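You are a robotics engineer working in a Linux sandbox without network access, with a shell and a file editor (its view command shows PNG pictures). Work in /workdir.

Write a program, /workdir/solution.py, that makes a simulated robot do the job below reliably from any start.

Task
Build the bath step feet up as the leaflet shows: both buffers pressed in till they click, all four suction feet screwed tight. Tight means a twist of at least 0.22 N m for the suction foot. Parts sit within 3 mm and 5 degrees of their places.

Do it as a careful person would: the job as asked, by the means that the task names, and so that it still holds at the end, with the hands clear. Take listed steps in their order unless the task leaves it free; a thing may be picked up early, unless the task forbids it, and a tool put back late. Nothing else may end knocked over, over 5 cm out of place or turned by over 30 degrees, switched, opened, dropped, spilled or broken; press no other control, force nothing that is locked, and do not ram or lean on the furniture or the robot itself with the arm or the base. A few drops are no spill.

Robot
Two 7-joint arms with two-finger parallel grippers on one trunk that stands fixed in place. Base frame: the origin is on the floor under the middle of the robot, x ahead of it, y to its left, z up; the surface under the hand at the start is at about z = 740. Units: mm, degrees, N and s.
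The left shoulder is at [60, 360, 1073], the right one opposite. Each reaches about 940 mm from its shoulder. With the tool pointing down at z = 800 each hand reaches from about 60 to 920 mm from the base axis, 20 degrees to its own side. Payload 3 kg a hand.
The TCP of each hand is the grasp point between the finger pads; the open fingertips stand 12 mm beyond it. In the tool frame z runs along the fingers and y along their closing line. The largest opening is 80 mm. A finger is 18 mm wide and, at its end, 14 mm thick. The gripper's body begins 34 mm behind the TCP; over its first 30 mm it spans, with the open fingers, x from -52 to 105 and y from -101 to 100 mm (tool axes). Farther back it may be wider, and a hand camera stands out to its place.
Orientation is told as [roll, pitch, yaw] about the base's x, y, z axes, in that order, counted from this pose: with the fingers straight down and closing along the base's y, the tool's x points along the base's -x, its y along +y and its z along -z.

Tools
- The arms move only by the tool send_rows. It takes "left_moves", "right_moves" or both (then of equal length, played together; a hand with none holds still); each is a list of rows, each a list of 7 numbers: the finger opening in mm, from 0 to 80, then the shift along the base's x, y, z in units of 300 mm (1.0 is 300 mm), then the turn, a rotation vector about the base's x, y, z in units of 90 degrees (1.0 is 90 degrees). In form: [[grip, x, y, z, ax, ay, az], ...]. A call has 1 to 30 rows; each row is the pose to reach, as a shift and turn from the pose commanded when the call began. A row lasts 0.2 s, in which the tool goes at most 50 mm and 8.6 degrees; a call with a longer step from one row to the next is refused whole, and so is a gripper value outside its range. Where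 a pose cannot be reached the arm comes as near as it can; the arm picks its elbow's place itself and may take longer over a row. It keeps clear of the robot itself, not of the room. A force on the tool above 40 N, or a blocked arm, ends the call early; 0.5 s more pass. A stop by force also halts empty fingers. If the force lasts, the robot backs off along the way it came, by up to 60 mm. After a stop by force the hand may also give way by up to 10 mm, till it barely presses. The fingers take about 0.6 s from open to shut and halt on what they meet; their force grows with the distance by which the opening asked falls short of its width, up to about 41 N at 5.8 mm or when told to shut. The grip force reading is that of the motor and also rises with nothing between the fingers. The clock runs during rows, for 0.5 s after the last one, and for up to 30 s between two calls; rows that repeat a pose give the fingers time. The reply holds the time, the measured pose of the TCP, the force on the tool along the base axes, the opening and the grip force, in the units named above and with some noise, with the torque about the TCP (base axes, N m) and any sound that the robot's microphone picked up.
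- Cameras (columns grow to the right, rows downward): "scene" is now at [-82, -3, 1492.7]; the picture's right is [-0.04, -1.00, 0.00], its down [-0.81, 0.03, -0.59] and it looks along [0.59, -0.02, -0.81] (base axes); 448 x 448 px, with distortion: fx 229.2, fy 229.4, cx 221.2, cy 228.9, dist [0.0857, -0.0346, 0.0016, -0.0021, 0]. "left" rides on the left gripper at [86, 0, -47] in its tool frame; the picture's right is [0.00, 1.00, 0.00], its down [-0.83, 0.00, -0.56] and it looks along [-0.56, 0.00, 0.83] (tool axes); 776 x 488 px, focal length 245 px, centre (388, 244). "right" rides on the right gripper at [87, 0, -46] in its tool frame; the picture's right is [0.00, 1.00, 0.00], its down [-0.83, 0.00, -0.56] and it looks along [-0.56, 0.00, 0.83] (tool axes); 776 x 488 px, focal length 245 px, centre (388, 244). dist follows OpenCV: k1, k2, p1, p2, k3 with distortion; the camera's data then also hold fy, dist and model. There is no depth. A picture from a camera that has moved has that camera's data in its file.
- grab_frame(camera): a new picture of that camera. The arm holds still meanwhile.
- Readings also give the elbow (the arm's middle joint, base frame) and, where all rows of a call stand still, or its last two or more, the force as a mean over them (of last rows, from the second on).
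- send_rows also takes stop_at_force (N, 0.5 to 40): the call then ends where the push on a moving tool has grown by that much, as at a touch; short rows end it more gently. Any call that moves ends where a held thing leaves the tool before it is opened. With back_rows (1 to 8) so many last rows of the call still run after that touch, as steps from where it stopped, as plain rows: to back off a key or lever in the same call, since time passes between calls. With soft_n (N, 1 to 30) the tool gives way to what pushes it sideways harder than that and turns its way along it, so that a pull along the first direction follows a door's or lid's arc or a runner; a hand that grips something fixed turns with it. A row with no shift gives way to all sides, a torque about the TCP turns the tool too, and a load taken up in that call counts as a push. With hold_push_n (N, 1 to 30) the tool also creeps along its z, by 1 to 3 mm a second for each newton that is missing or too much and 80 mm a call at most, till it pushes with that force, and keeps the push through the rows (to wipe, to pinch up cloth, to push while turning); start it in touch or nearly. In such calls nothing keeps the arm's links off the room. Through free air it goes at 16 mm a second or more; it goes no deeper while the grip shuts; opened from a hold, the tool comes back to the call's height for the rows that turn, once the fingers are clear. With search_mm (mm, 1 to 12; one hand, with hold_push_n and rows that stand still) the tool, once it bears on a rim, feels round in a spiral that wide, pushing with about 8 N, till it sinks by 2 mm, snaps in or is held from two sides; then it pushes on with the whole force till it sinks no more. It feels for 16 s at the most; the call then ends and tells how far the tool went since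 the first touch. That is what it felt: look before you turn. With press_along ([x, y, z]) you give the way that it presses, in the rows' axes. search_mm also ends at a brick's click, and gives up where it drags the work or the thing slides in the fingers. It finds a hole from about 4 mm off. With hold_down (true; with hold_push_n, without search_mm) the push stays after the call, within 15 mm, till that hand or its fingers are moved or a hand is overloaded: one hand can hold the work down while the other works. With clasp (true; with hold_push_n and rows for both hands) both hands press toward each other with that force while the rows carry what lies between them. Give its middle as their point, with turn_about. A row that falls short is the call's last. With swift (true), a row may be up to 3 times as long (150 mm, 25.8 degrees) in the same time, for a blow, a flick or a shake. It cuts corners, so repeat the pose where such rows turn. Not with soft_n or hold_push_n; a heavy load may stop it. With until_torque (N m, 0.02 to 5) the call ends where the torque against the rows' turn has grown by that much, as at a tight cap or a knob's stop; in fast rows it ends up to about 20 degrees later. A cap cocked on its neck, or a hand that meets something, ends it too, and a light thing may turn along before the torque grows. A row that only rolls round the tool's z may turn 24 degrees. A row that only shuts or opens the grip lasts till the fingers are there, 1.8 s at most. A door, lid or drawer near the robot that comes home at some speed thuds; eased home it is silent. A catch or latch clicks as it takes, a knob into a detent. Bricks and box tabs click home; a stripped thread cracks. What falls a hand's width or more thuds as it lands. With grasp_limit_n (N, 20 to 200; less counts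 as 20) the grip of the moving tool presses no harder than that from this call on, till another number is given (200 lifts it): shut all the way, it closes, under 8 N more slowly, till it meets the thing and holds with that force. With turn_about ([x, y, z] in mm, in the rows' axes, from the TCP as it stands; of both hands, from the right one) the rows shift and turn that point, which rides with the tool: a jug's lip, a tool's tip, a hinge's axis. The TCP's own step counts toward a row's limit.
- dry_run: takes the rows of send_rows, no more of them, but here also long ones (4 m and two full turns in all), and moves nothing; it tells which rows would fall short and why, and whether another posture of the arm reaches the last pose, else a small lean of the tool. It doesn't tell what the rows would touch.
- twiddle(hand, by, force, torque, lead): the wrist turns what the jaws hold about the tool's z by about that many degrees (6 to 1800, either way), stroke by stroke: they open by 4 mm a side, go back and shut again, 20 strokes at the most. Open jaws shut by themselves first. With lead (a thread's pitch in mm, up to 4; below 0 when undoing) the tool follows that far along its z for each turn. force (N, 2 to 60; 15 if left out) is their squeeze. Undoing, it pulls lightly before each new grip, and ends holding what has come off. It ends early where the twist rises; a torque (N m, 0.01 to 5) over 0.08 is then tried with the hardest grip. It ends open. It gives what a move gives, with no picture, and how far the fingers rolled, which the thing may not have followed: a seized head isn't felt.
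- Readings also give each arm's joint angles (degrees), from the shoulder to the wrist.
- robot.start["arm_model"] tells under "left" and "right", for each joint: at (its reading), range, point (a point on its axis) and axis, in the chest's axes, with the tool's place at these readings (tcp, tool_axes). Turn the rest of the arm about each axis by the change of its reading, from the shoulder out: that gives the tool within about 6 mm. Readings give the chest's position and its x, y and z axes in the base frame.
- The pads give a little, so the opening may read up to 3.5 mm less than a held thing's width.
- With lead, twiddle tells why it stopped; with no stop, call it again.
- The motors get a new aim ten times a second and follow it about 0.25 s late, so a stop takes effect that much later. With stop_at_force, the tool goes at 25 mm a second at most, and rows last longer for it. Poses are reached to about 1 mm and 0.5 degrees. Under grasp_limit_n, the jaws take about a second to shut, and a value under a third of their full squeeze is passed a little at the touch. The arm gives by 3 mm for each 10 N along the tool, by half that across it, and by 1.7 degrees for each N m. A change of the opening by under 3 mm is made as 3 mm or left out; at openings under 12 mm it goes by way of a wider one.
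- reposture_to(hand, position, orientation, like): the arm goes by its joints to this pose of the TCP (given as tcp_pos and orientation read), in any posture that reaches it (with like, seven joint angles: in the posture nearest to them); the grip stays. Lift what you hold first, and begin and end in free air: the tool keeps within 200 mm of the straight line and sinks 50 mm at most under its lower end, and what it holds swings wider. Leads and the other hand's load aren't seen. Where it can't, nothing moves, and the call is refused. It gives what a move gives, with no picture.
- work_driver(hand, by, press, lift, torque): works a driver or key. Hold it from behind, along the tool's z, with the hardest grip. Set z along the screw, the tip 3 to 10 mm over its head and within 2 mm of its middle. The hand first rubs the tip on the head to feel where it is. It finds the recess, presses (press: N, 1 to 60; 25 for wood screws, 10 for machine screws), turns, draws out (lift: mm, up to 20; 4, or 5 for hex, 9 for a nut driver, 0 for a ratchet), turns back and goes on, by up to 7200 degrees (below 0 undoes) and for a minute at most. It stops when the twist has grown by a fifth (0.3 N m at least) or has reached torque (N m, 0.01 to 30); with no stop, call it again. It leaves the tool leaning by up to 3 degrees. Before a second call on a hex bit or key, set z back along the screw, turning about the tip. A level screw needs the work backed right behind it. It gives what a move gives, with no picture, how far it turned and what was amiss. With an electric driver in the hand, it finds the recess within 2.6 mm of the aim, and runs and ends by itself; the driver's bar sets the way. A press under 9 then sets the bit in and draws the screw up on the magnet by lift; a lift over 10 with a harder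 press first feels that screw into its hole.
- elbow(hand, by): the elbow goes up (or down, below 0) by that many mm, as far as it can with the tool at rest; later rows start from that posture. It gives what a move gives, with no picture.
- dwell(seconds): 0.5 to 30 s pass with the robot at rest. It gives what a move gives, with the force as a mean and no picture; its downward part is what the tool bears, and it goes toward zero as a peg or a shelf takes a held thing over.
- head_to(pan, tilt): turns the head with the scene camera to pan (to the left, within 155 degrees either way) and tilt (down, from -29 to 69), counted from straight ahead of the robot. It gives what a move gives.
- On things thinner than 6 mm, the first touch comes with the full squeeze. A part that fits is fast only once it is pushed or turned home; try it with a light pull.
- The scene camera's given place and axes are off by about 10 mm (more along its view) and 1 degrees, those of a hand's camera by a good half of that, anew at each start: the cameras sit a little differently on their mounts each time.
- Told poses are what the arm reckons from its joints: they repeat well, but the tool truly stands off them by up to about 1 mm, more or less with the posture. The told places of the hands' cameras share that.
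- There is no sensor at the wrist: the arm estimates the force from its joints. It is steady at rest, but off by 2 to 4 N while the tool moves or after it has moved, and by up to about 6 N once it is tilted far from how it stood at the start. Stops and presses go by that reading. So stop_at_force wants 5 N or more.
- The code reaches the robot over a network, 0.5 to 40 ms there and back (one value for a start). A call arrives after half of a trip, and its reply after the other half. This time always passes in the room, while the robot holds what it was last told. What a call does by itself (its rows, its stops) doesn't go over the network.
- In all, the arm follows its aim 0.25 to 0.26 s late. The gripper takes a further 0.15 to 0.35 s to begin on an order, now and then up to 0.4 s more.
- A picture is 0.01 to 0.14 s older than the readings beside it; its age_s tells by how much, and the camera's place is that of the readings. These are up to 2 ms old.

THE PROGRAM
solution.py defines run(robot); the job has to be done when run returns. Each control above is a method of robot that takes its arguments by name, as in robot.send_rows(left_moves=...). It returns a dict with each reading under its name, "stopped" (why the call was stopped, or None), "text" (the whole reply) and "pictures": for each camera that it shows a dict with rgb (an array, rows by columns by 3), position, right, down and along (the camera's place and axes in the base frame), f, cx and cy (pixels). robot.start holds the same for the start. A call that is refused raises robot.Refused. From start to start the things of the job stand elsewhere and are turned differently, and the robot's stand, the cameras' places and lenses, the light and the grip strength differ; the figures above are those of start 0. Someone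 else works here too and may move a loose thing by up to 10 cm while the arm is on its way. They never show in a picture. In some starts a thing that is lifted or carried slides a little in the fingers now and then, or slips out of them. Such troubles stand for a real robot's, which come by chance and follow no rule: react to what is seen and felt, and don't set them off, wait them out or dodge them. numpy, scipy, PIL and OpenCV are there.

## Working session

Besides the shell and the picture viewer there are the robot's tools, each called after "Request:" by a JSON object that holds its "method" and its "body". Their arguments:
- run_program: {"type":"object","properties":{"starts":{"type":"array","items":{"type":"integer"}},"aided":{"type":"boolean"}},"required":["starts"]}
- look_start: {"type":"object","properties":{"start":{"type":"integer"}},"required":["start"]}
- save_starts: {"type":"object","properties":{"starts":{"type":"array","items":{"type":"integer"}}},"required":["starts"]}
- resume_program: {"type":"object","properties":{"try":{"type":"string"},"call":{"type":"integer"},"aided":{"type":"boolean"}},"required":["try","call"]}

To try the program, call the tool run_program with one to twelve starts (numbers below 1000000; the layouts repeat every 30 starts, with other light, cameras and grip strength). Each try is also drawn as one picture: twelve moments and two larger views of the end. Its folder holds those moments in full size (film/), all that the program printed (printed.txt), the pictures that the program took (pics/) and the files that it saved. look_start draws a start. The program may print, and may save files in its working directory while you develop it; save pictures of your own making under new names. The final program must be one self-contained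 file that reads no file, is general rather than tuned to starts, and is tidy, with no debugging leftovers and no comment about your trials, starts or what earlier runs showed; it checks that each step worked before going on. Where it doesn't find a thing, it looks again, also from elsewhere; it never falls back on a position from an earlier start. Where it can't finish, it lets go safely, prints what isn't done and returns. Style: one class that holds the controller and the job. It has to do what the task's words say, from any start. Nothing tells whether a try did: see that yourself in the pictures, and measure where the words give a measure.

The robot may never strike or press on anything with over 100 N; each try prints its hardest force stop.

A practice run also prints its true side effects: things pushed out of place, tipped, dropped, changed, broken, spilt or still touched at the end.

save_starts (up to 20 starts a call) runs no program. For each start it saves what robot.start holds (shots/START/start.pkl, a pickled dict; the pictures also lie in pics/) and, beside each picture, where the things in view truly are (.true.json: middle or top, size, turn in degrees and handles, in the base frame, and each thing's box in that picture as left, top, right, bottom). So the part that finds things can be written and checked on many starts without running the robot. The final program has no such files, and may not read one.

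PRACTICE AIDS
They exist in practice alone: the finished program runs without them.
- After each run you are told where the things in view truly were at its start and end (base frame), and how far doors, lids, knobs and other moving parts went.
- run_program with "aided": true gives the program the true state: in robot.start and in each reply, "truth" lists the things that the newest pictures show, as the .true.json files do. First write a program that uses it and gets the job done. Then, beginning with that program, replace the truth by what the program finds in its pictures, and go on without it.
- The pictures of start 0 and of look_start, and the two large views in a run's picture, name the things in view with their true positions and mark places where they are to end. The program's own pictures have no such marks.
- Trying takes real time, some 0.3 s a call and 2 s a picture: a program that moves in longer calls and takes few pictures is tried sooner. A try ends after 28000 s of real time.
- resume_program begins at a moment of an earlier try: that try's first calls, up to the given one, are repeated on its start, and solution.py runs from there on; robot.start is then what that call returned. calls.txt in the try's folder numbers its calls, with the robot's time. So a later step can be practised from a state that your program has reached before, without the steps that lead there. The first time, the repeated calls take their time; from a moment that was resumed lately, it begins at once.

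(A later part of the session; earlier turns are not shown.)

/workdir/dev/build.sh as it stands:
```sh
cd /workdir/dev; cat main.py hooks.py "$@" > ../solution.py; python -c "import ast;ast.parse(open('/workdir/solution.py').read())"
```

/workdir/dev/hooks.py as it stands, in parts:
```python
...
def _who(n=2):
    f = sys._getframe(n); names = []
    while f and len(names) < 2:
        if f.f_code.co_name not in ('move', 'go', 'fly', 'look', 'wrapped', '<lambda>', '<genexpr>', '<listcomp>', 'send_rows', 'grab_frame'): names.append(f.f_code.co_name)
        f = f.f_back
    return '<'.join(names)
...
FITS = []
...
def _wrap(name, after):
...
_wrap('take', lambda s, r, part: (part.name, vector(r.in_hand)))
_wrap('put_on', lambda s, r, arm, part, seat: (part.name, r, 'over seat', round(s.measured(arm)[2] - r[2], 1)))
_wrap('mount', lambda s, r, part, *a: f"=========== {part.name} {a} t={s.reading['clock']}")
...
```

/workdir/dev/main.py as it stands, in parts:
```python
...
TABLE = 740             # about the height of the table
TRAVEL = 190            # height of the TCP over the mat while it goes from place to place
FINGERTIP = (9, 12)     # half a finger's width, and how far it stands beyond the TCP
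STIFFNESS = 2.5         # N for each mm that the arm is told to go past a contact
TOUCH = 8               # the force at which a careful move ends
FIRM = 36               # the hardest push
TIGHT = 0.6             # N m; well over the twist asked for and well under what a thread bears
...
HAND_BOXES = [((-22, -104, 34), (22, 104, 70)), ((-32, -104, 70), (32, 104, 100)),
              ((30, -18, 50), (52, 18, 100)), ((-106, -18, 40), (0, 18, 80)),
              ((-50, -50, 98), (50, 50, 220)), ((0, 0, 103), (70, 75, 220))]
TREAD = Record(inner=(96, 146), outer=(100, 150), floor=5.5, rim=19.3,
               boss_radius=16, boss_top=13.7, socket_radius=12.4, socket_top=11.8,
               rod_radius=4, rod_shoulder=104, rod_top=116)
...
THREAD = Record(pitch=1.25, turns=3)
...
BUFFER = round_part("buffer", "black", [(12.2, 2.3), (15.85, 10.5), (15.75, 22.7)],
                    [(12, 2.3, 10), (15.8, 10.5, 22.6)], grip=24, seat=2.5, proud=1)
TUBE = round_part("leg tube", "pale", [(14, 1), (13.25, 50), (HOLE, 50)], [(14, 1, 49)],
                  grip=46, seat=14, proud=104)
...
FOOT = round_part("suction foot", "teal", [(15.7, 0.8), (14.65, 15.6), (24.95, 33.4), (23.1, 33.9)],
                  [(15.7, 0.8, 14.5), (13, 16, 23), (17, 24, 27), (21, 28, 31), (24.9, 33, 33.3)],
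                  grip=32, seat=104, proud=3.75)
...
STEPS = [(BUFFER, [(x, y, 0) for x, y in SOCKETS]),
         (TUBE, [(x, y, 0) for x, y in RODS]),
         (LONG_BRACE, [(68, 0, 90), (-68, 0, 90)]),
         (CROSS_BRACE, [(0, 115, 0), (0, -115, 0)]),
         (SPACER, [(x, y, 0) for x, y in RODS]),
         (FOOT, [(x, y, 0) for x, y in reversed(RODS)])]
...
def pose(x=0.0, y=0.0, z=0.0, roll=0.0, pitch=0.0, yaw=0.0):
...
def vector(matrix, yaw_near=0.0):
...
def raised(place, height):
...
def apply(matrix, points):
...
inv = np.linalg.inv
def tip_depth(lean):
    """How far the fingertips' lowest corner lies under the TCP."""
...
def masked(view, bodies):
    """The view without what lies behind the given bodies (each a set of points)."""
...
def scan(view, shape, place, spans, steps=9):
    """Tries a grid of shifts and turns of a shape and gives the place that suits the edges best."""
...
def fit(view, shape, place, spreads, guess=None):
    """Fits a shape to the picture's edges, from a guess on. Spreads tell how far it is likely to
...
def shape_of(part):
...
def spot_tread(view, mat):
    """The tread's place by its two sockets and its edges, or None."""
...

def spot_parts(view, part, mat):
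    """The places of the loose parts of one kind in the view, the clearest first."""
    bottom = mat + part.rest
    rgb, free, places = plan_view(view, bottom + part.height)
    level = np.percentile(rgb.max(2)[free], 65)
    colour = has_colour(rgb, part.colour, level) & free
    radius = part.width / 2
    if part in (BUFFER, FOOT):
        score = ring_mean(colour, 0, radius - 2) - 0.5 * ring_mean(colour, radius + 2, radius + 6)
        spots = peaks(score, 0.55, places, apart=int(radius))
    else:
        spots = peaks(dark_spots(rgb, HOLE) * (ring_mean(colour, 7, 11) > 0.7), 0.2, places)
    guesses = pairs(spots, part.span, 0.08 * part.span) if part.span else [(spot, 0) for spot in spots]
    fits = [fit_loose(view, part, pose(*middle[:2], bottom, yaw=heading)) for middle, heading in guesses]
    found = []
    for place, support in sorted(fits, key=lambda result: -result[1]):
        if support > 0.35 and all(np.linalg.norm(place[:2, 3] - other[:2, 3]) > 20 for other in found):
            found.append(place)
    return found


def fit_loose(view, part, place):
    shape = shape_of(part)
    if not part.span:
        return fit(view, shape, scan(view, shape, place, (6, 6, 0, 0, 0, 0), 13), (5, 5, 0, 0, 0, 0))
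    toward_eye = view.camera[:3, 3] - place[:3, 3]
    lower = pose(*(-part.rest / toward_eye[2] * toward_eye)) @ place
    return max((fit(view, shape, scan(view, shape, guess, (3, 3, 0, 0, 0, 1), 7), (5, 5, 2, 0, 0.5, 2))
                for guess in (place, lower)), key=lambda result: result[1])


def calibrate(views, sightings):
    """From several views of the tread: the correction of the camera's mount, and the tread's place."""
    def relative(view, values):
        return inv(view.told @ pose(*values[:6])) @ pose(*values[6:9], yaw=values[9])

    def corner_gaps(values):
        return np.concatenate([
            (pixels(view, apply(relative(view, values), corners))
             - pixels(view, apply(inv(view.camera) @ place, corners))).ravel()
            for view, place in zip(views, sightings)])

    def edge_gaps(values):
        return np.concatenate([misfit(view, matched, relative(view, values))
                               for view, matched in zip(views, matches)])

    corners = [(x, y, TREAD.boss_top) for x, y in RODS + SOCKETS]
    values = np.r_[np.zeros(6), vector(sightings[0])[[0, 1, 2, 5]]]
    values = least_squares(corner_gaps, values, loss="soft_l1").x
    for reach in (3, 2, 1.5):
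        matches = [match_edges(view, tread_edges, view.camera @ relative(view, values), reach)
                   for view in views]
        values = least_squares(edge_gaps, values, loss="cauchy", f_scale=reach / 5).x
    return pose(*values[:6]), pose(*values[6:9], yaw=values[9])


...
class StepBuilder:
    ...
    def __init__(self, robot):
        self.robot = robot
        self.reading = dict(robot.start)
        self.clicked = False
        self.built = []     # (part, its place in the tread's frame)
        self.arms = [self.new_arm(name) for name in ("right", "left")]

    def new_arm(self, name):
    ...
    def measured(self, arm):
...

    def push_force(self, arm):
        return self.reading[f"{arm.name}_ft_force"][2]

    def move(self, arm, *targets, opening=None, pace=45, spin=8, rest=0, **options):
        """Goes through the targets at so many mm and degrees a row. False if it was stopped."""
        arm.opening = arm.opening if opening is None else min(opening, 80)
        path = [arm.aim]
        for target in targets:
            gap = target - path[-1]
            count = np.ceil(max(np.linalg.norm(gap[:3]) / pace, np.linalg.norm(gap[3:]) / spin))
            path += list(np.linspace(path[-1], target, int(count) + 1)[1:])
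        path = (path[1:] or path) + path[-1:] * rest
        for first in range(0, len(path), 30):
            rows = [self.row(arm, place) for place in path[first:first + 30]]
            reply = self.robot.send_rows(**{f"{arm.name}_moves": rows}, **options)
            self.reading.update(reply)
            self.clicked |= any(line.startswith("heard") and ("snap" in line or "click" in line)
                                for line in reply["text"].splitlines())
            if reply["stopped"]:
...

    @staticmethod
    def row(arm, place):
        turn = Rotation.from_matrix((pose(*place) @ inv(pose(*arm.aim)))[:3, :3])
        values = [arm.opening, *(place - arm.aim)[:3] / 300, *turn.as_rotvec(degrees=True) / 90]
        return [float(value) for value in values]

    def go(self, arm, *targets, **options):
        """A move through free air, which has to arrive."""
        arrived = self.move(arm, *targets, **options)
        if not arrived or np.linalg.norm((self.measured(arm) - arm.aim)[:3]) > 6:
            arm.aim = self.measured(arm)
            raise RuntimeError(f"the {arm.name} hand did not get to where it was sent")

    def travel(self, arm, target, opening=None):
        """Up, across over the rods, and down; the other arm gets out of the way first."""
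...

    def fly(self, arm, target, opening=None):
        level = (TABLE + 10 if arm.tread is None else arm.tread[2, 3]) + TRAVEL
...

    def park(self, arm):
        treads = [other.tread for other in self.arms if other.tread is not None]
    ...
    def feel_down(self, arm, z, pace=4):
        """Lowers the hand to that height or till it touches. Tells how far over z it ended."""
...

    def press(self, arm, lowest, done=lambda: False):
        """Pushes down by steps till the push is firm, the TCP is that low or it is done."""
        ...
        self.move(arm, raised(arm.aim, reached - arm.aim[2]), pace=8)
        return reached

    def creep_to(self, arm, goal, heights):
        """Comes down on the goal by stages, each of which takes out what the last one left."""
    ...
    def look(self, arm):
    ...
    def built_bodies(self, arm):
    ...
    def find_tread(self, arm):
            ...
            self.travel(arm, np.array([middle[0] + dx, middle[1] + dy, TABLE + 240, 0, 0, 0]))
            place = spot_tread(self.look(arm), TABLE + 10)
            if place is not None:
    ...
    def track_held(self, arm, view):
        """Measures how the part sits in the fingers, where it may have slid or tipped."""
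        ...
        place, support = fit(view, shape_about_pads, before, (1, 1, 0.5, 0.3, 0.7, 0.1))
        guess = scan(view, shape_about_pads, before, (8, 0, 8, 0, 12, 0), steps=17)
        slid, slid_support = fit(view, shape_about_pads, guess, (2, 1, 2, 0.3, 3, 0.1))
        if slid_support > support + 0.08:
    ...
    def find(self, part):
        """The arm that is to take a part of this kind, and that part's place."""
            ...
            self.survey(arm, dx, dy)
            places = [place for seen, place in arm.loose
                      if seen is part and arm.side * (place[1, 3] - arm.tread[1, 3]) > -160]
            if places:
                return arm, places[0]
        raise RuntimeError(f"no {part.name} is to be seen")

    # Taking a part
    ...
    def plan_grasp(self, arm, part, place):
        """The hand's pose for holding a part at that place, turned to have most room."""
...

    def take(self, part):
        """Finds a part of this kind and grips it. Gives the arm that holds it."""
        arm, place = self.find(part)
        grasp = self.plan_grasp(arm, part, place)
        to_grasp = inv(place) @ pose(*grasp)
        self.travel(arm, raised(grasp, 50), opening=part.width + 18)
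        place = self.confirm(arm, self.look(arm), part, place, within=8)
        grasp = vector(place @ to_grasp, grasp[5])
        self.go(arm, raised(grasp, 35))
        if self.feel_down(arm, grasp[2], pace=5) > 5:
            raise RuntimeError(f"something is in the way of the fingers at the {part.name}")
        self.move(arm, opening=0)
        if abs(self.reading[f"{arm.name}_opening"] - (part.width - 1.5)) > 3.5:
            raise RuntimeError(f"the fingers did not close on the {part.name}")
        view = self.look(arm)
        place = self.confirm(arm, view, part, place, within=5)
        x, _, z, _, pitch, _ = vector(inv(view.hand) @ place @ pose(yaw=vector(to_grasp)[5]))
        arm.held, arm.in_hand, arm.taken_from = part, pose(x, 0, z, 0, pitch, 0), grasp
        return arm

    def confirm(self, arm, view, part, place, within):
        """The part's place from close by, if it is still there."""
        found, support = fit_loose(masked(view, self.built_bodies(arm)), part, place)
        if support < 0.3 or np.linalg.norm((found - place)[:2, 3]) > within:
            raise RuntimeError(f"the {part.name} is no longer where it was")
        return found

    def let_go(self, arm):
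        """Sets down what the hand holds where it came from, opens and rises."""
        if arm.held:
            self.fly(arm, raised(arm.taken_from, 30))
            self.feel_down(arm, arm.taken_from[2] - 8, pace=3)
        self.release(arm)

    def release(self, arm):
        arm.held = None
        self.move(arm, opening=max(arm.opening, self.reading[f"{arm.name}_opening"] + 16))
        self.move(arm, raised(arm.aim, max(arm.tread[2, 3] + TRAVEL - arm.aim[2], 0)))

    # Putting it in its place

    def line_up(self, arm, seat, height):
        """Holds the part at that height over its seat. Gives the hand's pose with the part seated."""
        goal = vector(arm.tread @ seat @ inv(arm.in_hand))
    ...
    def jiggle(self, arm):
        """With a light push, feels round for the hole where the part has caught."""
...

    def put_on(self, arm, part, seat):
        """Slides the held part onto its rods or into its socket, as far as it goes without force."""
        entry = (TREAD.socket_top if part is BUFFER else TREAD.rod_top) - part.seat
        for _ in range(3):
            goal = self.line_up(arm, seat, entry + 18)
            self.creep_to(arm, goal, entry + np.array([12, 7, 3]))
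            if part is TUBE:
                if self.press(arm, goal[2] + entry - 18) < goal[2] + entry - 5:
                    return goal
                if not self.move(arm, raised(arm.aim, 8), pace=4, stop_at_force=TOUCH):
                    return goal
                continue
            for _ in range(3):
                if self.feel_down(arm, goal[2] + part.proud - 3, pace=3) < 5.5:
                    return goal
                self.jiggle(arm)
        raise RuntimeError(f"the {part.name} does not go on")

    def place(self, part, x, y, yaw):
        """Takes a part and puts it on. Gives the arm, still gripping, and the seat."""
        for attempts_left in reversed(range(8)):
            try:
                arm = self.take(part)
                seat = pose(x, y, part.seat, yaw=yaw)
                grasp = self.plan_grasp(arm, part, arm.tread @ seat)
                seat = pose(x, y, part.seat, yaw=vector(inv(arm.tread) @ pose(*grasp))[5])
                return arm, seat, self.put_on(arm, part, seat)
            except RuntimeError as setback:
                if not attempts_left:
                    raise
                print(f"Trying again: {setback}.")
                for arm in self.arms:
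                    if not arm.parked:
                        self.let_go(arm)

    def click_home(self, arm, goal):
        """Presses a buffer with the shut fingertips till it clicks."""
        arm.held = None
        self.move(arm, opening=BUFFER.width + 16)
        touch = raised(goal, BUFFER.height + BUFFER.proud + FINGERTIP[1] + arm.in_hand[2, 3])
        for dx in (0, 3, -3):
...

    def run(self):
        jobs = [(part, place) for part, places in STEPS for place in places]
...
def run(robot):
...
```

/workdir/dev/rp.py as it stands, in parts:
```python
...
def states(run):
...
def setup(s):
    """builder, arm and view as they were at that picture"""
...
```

```bash
cd /workdir/dev && cp main.py main_018.py && python - <<'EOF'
s=open('main.py').read()
def swap(a,b,new):
    global s
    i=s.index(a); j=s.index(b,i)
    s=s[:i]+new+s[j:]

swap('def fit_loose(','def calibrate(','''def fit_loose(view, part, place, levels=None):
    """Fits a part that stands at one of the levels, the likeliest first, on this line of sight."""
    shape, sight = shape_of(part), place[:3, 3] - view.camera[:3, 3]
    fits = []
    for rank, level in enumerate(levels or [place[2, 3]]):
        guess = pose(*sight * (level - place[2, 3]) / sight[2]) @ place
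        if part.span:
            found, support = fit(view, shape, scan(view, shape, guess, (3, 3, 0, 0, 0, 1), 7),
                                 (5, 5, 2, 0, 1, 2))
        else:
            found, support = fit(view, shape, scan(view, shape, guess, (6, 6, 0, 0, 0, 0), 13),
                                 (5, 5, 0, 0, 0, 0))
        fits.append((found, support - 0.04 * rank))
    return max(fits, key=lambda result: result[1])


''')
s=s.replace('''    fits = [fit_loose(view, part, pose(*middle[:2], bottom, yaw=heading)) for middle, heading in guesses]
''','''    fits = [fit_loose(view, part, pose(*middle[:2], bottom, yaw=heading), levels(part, mat))
            for middle, heading in guesses]
''')
s=s.replace('''def spot_parts(view, part, mat):''','''def levels(part, mat):
    """The heights at which a loose part may stand: on its rails, on the mat or beside the mat."""
    return [mat + part.rest] * bool(part.rest) + [mat, mat - MAT]


def spot_parts(view, part, mat):''')
s=s.replace('''def fit_loose(view, part, place, levels=None):''','''def fit_loose(view, part, place, heights):''').replace('''Fits a part that stands at one of the levels, the likeliest first,''','''Fits a part that stands at one of the heights, the likeliest first,''').replace('enumerate(levels or [place[2, 3]])','enumerate(heights)')
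s=s.replace('''    fits = [fit_loose(view, part, pose(*middle[:2], bottom, yaw=heading), levels(part, mat))
''','''    fits = [fit_loose(view, part, pose(*middle[:2], bottom, yaw=heading), levels(part, mat)[:-1])
''')
s=s.replace('''TRAVEL = 190 ''','''MAT = 12                # the thickness of the mat that the work lies on
TRAVEL = 190 ''')

s=s.replace('''        self.built = []     # (part, its place in the tread's frame)
''','''        self.built = []     # (part, its place in the tread's frame)
        self.doubtful = []  # places where a part was seen from afar, but not from close by
''')
swap('    def push_force(','    def move(','''    def force(self, arm):
        return np.array(self.reading[f"{arm.name}_ft_force"])

''')
swap('    def press(','    def creep_to(','''    def press(self, arm, lowest, slide=0, done=lambda: False):
        """Pushes down, that far in one slide and then by steps, till the push is firm, the TCP is
        that low or it is done. Takes the load off again and tells the height reached."""
        unloaded = self.force(arm)
        going = slide <= 0 or self.move(arm, raised(arm.aim, -slide), pace=5, rest=1)
        for _ in range(40):
            spare = FIRM - np.linalg.norm(self.force(arm) - unloaded)
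            left = self.measured(arm)[2] - lowest
            if not going or spare < 3 or left < 2 or done():
                break
            going = self.move(arm, raised(arm.aim, -min(spare / STIFFNESS, left, 9)), pace=4, rest=2)
        reached = self.measured(arm)[2]
        self.move(arm, raised(arm.aim, reached - arm.aim[2]), pace=8)
        return reached

''')
s=s.replace('''        guess = scan(view, shape_about_pads, before, (8, 0, 8, 0, 12, 0), steps=17)
''','''        guess = scan(view, shape_about_pads, before, (12, 0, 12, 0, 24, 0), steps=25)
''')
swap('''            places = [place for seen, place in arm.loose''','''        raise RuntimeError(f"no {part.name} is to be seen")''','''            places = [place for seen, place in arm.loose
                      if seen is part and arm.side * (place[1, 3] - arm.tread[1, 3]) > -160]
            if places:
                return arm, min(places, key=lambda place: sum(
                    np.linalg.norm((place - other)[:2, 3]) < 8 for other in self.doubtful))
''')
swap('    def take(','    def let_go(','''    def take(self, part):
        """Finds a part of this kind and grips it. Gives the arm that holds it."""
        arm, place = self.find(part)
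        grasp = self.plan_grasp(arm, part, place)
        to_grasp = inv(place) @ pose(*grasp)
        self.travel(arm, raised(grasp, 50), opening=part.width + 18)
        place = self.confirm(arm, self.look(arm), part, place, levels(part, arm.tread[2, 3]))
        grasp = vector(place @ to_grasp, grasp[5])
        self.go(arm, raised(grasp, 35))
        if self.feel_down(arm, grasp[2], pace=5) > 5:
            self.doubtful.append(place)
            raise RuntimeError(f"something is in the way of the fingers at the {part.name}")
        self.move(arm, opening=0)
        if abs(self.reading[f"{arm.name}_opening"] - (part.width - 1.5)) > 3.5:
            raise RuntimeError(f"the fingers did not close on the {part.name}")
        view = self.look(arm)
        place = self.confirm(arm, view, part, place, [place[2, 3]])
        x, _, z, _, pitch, _ = vector(inv(view.hand) @ place @ pose(yaw=vector(to_grasp)[5]))
        arm.held, arm.in_hand, arm.taken_from = part, pose(x, 0, z, 0, pitch, 0), grasp
        return arm

    def confirm(self, arm, view, part, place, heights):
        """The part's place from close by, if it is still there."""
        found, support = fit_loose(masked(view, self.built_bodies(arm)), part, place, heights)
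        if support < 0.27:
            self.doubtful.append(place)
            raise RuntimeError(f"the {part.name} is no longer where it was")
        return found

''')
swap('    def put_on(','    def run(self):','''    def put_on(self, arm, part, seat):
        """Slides the held part onto its rods or into its socket, as far as the grip can take it.
        Tells how far over its seat that leaves it."""
        entry = (TREAD.socket_top if part is BUFFER else TREAD.rod_top) - part.seat
        for _ in range(3):
            goal = self.line_up(arm, seat, entry + 18)
            self.creep_to(arm, goal, entry + np.array([12, 7, 3]))
            if self.start_tube(arm, goal[2] + entry) if part is TUBE else self.sink(arm, goal[2] + part.proud):
                return self.measured(arm)[2] - goal[2]
        raise RuntimeError(f"the {part.name} does not go on")

    def sink(self, arm, z):
        """Lowers a part that fits loosely till the TCP is at z. False if it stays caught."""
        for _ in range(3):
            if self.feel_down(arm, z - 3, pace=3) < 5.5:
                return True
            self.jiggle(arm)
        return False

    def start_tube(self, arm, z):
        """Forces a tube, which meets its rod with the TCP at z, down till the palm nears the rod."""
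        if self.press(arm, z - 12) > z - 5 and self.move(arm, raised(arm.aim, 8), stop_at_force=TOUCH):
            return False
        lowest = arm.tread[2, 3] + TREAD.rod_top - HAND_BOXES[0][0][2] + 8
        self.press(arm, lowest + 12, slide=arm.aim[2] - lowest)
        return True

    def over_seat(self, arm, part, seat):
        """Looks how far over its seat a part is. None if the seat is empty."""
        view = masked(self.look(arm), [])
        shape, place = shape_of(part), arm.tread @ seat
        guesses = [scan(view, shape, place @ pose(z=z), (2, 2, 0, 0, 0, 0), steps=5)
                   for z in np.arange(0, part.proud + 3, 4)]
        found, support = max((fit(view, shape, guess, (1, 1, 2, 0.3, 0.3, 0.3)) for guess in guesses),
                             key=lambda result: result[1])
        return found[2, 3] - place[2, 3] if support > 0.33 else None

    def place(self, part, seat):
        """Takes a part and puts it on. Gives the arm and how far over its seat the part is."""
        for _ in range(8):
            try:
                arm = self.take(part)
                grasp = self.plan_grasp(arm, part, arm.tread @ seat)
                turned = pose(*seat[:3, 3], yaw=vector(inv(arm.tread) @ pose(*grasp))[5])
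                return arm, self.put_on(arm, part, turned)
            except RuntimeError as setback:
                print(f"Trying again: {setback}.")
            arm = next(arm for arm in self.arms if not arm.parked)
            at_seat = not arm.held and np.linalg.norm(arm.aim[:2] - (arm.tread @ seat)[:2, 3]) < 40
            self.let_go(arm)
            proud = self.over_seat(arm, part, seat) if at_seat else None
            if proud is not None:
                return arm, proud
        raise RuntimeError(f"the {part.name} could not be put on")

    def click_home(self, arm, seat):
        """Presses a buffer with the shut fingertips till it clicks."""
        top = apply(arm.tread @ seat, (0, 0, BUFFER.height + BUFFER.proud))
        touch = np.r_[top + [0, 0, FINGERTIP[1]], 0, 0, arm.aim[5]]
        for dx in (0, 3, -3):
            if self.clicked:
                break
            self.go(arm, raised(arm.aim, touch[2] + 8 - arm.aim[2]))
            self.go(arm, raised(touch, 8) + [dx, 0, 0, 0, 0, 0], opening=0, rest=4)
            self.feel_down(arm, touch[2] - 4, pace=3)
            self.press(arm, touch[2] - 8, done=lambda: self.clicked)
        if not self.clicked:
            raise RuntimeError("a buffer did not click")

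    def push_home(self, arm, seat, proud):
        """Pushes a tube down its rod from above, with the fingertips astride the rod and the hand
        leaning, so that the rod passes the palm."""
        lean = 40
        home = vector(arm.tread @ seat @ pose(z=TUBE.height + tip_depth(lean), pitch=lean, yaw=90 * arm.side))
        clear = max(TREAD.rod_top - TUBE.seat - TUBE.height, proud) + 20
        self.go(arm, raised(arm.aim, home[2] + clear - arm.aim[2]))
        self.go(arm, raised(home, clear), opening=14)
        self.feel_down(arm, home[2] + proud - 2, pace=5)
        if self.press(arm, home[2] - 6, slide=arm.aim[2] - home[2]) > home[2] + 3:
            raise RuntimeError("a leg tube does not go all the way down")

    def screw_tight(self, arm, seat):
        """Turns a foot down clockwise, half a turn a stroke, till two tries running meet its stop."""
        x, y, z = apply(arm.tread @ seat, FOOT.grip[:3])
        full, turned, stops, start = 360 * THREAD.turns, 0, 0, 90
        while stops < 2:
            if turned > 1.5 * full:
                raise RuntimeError("a suction foot does not get tight")
            height = z + FOOT.proud - THREAD.pitch * min(turned, full) / 360
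            self.go(arm, np.array([x, y, height, 0, 0, start]), spin=23)
            self.move(arm, opening=0)
            if abs(self.reading[f"{arm.name}_opening"] - (FOOT.width - 1.5)) > 3.5:
                raise RuntimeError("the fingers did not close on the suction foot")
            end = np.array([x, y, height - 2 - THREAD.pitch * (start + 90) / 360, 0, 0, -90])
            spin = 23 if 180 < turned + start + 90 < full - 120 else 6 if stops else 10
            free = self.move(arm, raised(arm.aim, -2), end, spin=spin, until_torque=TIGHT)
            stroke = start - self.measured(arm)[5]
            turned += stroke
            stops = 0 if free else stops + 1 if stroke < 20 else 1
            start = 90 if free else arm.aim[5] + 10
            self.move(arm, opening=FOOT.width + 12)
        if turned < full - 360:
            raise RuntimeError("a suction foot is stuck before it is down")

    def mount(self, part, x, y, yaw):
        self.clicked = False
        seat = pose(x, y, part.seat, yaw=yaw)
        arm, proud = self.place(part, seat)
        arm.held = None
        self.move(arm, opening=part.width + 16)
        if part is BUFFER:
            self.click_home(arm, seat)
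        elif part is TUBE:
            self.push_home(arm, seat, proud)
        elif part is FOOT:
            self.screw_tight(arm, seat)
        self.rise(arm)
        self.over_seat(arm, part, seat)
        self.built.append((part, seat))

''')
swap('    def let_go(','    # Putting it in its place','''    def let_go(self, arm):
        """Sets down what the hand holds where it came from, opens and rises."""
        try:
            if arm.held:
                self.fly(arm, raised(arm.taken_from, 30))
                self.feel_down(arm, arm.taken_from[2] - 8, pace=3)
        except RuntimeError as setback:
            print(f"While setting down: {setback}.")
        arm.held = None
        self.move(arm, opening=max(arm.opening, self.reading[f"{arm.name}_opening"] + 16))
        self.rise(arm)

    def rise(self, arm):
        self.move(arm, raised(arm.aim, max(self.level(arm) - arm.aim[2], 0)))

''')
swap('    def fly(','    def park(','''    @staticmethod
    def level(arm):
        return (TABLE + MAT if arm.tread is None else arm.tread[2, 3]) + TRAVEL

    def fly(self, arm, target, opening=None):
        gap = target - arm.aim
        near = np.linalg.norm(gap[:2]) < 10 and np.linalg.norm(gap[3:]) < 5
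        over = [raised(place, max(self.level(arm) - place[2], 0)) for place in (arm.aim, target) if not near]
        self.go(arm, *over, target, opening=opening, rest=1)

''')
s=s.replace("spot_tread(self.look(arm), TABLE + 10)","spot_tread(self.look(arm), TABLE + MAT)")
open('main.py','w').write(s)
h=open('hooks.py').read()
h=h.replace("""_wrap('put_on', lambda s, r, arm, part, seat: (part.name, r, 'over seat', round(s.measured(arm)[2] - r[2], 1)))""","""_wrap('put_on', lambda s, r, arm, part, seat: (part.name, 'over seat', round(r, 1)))
_wrap('over_seat', lambda s, r, arm, part, seat: (part.name, r and round(r, 1), np.round(max(FITS), 2)))""")
h=h.replace("        if f.f_code.co_name not in","        if f.f_code.co_name not in")
h=h.replace("""*extra)
        return r""","""*extra)
        if 'left the tool' in r['text']: s.slipped = True
        return r""")
open('hooks.py','w').write(h)
EOF
cat > t9.py <<'EOF'
from rp import *
S=states(18)
import main
f0=main.fit; L=[]
def f1(*a,**k):
    r=f0(*a,**k); L.append(r[1]); return r
main.fit=f1
jobs=[(p,q) for p,qs in STEPS for q in qs]
for n,s in S.items():
    if not s['who'].startswith(('line_up','take')): continue
    b,arm,v=setup(s); k=len(b.built)
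    if s['who'].startswith('line_up'):
        t=time.time(); b.track_held(arm,v); out=[f"{n} {arm.held.name} {vector(arm.in_hand)} {time.time()-t:.1f}s"]
        for j,(p,q) in enumerate(jobs):
            if p is jobs[k][0] and j!=k:
                L.clear(); r=b.over_seat(arm,p,pose(q[0],q[1],p.seat,yaw=q[2]))
                out.append(f"{'ON' if j<k else 'no'}:{r if r is None else round(r,1)}/{max(L):.2f}")
        print(*out)
    else:
        p=jobs[k][0]
        c=min([q for pp,q in arm.loose if pp is p],key=lambda q:np.linalg.norm(q[:2,3]-v.hand[:2,3]))
        L.clear(); r=fit_loose(v,p,c,levels(p,arm.tread[2,3])); print('    ',n,vector(r[0])[:3],np.round(L,2))
EOF
python t9.py
```

```text
     29 [ 669.44 -250.28  752.89] [0.66 0.29]
     33 [ 669.27 -250.5   752.89] [0.42 0.22]
35 buffer [  0.24  -0.06 -23.63   0.02  -0.56   0.  ] 0.1s no:None/0.24
     52 [ 669.44 -315.31  752.89] [0.69 0.3 ]
     56 [ 669.25 -315.12  752.89] [0.49 0.3 ]
58 buffer [ -0.14  -0.06 -23.53   0.05  -0.87   0.  ] 0.1s ON:0.4/0.52
     76 [488.32 152.9  751.48] [0.1  0.08]
     82 [551.07 160.66 751.48] [0.59 0.25]
     86 [551.82 158.9  751.48] [0.46 0.18]
88 leg tube [  0.97   0.28 -45.47  -0.64   0.2    0.  ] 0.3s no:None/0.22 no:None/0.20 no:None/0.20
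     122 [550.94 226.51 751.48] [0.53 0.23]
     126 [551.51 227.94 751.48] [0.49 0.18]
128 leg tube [ -0.9    0.18 -46.31  -0.76   0.43   0.  ] 0.2s ON:-0.7/0.44 no:None/0.00 no:None/0.25
     168 [513.98 135.96 751.48] [0.52 0.23]
     172 [516.13 135.79 751.48] [0.54 0.18]
174 leg tube [  1.17   1.29 -45.78   0.7    0.3   -0.  ] 0.2s ON:-0.3/0.45 ON:0.3/0.51 no:None/0.22
     206 [480.64 226.59 751.48] [0.56 0.22]
     210 [481.72 228.14 751.48] [0.44 0.2 ]
212 leg tube [  0.33  -0.15 -46.17  -1.21   0.31   0.  ] 0.2s ON:None/0.00 ON:0.6/0.48 ON:5.3/0.41
     244 [595.36 288.65 760.92] [0.84 0.65 0.35]
     248 [595.28 289.47 761.06] [0.73 0.29 0.24]
250 long brace [ 14.62   0.71  -2.17   0.15 -27.58  -0.22] 0.2s no:4.1/0.45
     260 [595.3  354.52 760.85] [0.83 0.64 0.34]
     264 [595.33 355.68 761.34] [0.72 0.3  0.24]
266 long brace [ 14.76   0.7   -2.05   0.18 -27.79  -0.19] 0.3s ON:-1.4/0.75
     277 [ 649.81 -377.49  762.68] [0.74 0.52 0.23]
     281 [ 649.85 -376.98  762.31] [0.64 0.21 0.14]
283 cross brace [ 1.24 -0.05 -7.34  0.03 -7.75 -0.16] 0.2s no:None/0.11
     293 [ 649.97 -443.39  762.68] [0.73 0.39 0.25]
     297 [ 650.12 -443.37  762.92] [0.66 0.19 0.14]
299 cross brace [  0.82  -0.06 -10.12   0.07  -8.2   -0.16] 0.2s ON:-0.2/0.61
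     310 [700.75 226.55 751.48] [0.68 0.32]
     314 [701.97 227.52 751.48] [0.57 0.18]
316 spacer [  0.44   0.84 -19.88   0.1   -0.65   0.  ] 0.2s no:None/0.17 no:None/0.20 no:None/0.12
     326 [630.41 226.53 751.48] [0.74 0.28]
     330 [630.56 226.6  751.48] [0.57 0.25]
332 spacer [ -0.28   0.77 -19.24  -0.07  -0.82  -0.  ] 0.2s ON:None/0.00 no:None/0.00 no:None/0.21
     342 [631.26 161.64 751.48] [0.68 0.33]
     346 [632.8  161.47 751.48] [0.57 0.17]
348 spacer [  1.19   0.7  -18.76  -0.26  -0.78  -0.  ] 0.2s ON:None/0.00 ON:0.5/0.53 no:None/0.11
     358 [700.65 161.68 751.48] [0.69 0.29]
     362 [701.39 162.8  751.48] [0.61 0.26]
364 spacer [  0.88   0.77 -19.15  -0.05  -0.89   0.  ] 0.2s ON:None/0.00 ON:None/0.00 ON:None/0.00
     375 [ 480.09 -420.25  752.89] [0.6  0.29]
     379 [ 480.2  -420.1   752.89] [0.49 0.22]
381 suction foot [  0.63  -0.19 -31.8   -0.01  -0.55  -0.  ] 0.2s no:None/0.00 no:0.1/0.39 no:None/0.00
     421 [ 569.93 -250.42  752.89] [0.54 0.27]
     425 [ 569.8  -250.6   752.89] [0.47 0.19]
427 suction foot [ -0.56  -0.39 -31.07  -0.54  -0.37  -0.  ] 0.2s ON:-0.3/0.41 no:None/0.11 no:None/0.00
     467 [ 480.49 -250.5   752.89] [0.56 0.26]
     471 [ 481.28 -250.5   752.89] [0.47 0.22]
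473 suction foot [ -0.37  -0.22 -31.75  -0.05  -0.36  -0.  ] 0.2s ON:None/0.00 ON:None/0.00 no:None/0.00
     513 [ 481.02 -335.48  752.89] [0.53 0.26]
     517 [ 481.43 -334.85  752.89] [0.38 0.17]
519 suction foot [ -0.62  -0.44 -31.16  -0.56  -0.36  -0.  ] 0.2s ON:0.1/0.55 ON:None/0.00 ON:-0.2/0.40
```

```bash
cd /workdir/runs; for d in 0*; do echo $d $(stat -c '%y' $d/solution.py | cut -c9-19) $(stat -c '%y' $d/pics | cut -c12-19) $(stat -c '%y' $d/printed.txt | cut -c12-19) $(tail -1 $d/calls.txt | cut -c1-40) $(ls $d/pics/*.png | wc -l); done
```

```text
002_start1 02:16:19 3
003_start1 30 02:19:39 02:20:28 02:20:27 23 28.8 s grab_frame 14
004_start0 30 02:23:39 02:26:10 02:26:09 80 94.3 s grab_frame 41
005_start0 30 02:28:59 02:34:43 02:34:42 78 95.3 s grab_frame 23
006_start1 30 02:36:50 02:42:42 02:42:54 70 99.1 s send_rows 14
007_start1 30 02:46:20 02:53:40 02:53:39 87 118.3 s grab_frame 1
008_start1 30 02:56:20 02:59:19 02:59:19 93 123.9 s grab_frame 3
009_start1 30 03:00:06 03:03:18 03:03:18 103 139.2 s grab_frame 2
010_start1 30 03:04:53 03:21:53 03:21:53 235 332.1 s grab_frame 32
011_start1 30 03:23:42 03:37:51 03:37:51 248 347.8 s grab_frame 1
012_start0 30 03:38:58 03:54:16 03:54:16 99 195.1 s grab_frame 8
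013_start0 30 03:55:38 04:14:57 04:14:57 53 264.3 s send_rows 23
014_start0 30 04:50:44 05:15:26 05:16:00 167 262.0 s send_rows 23
015_start2 30 08:02:33 08:26:46 08:27:18 155 293.0 s send_rows 37
016_start2 30 09:20:49 09:21:47 09:21:59 22 38.9 s send_rows 12
016_start3 30 09:20:49 09:21:53 09:22:04 22 39.8 s send_rows 12
017_start2 30 09:24:41 09:27:06 09:27:12 58 95.1 s send_rows 28
018_start2 30 09:58:37 11:03:17 11:12:39 558 860.8 s send_rows 88
stat: cannot statx '002_start1/solution.py': No such file or directory
stat: cannot statx '002_start1/printed.txt': No such file or directory
tail: cannot open '002_start1/calls.txt' for reading: No such file or directory
```

```bash
cd /workdir && sh dev/build.sh && python -m pyflakes dev/main.py 2>/dev/null; grep -n "self.release\|push_force\|within" dev/main.py
```

```text
271:    """For each visible edge point, the picture's edge within reach across it, with a weight."""
```

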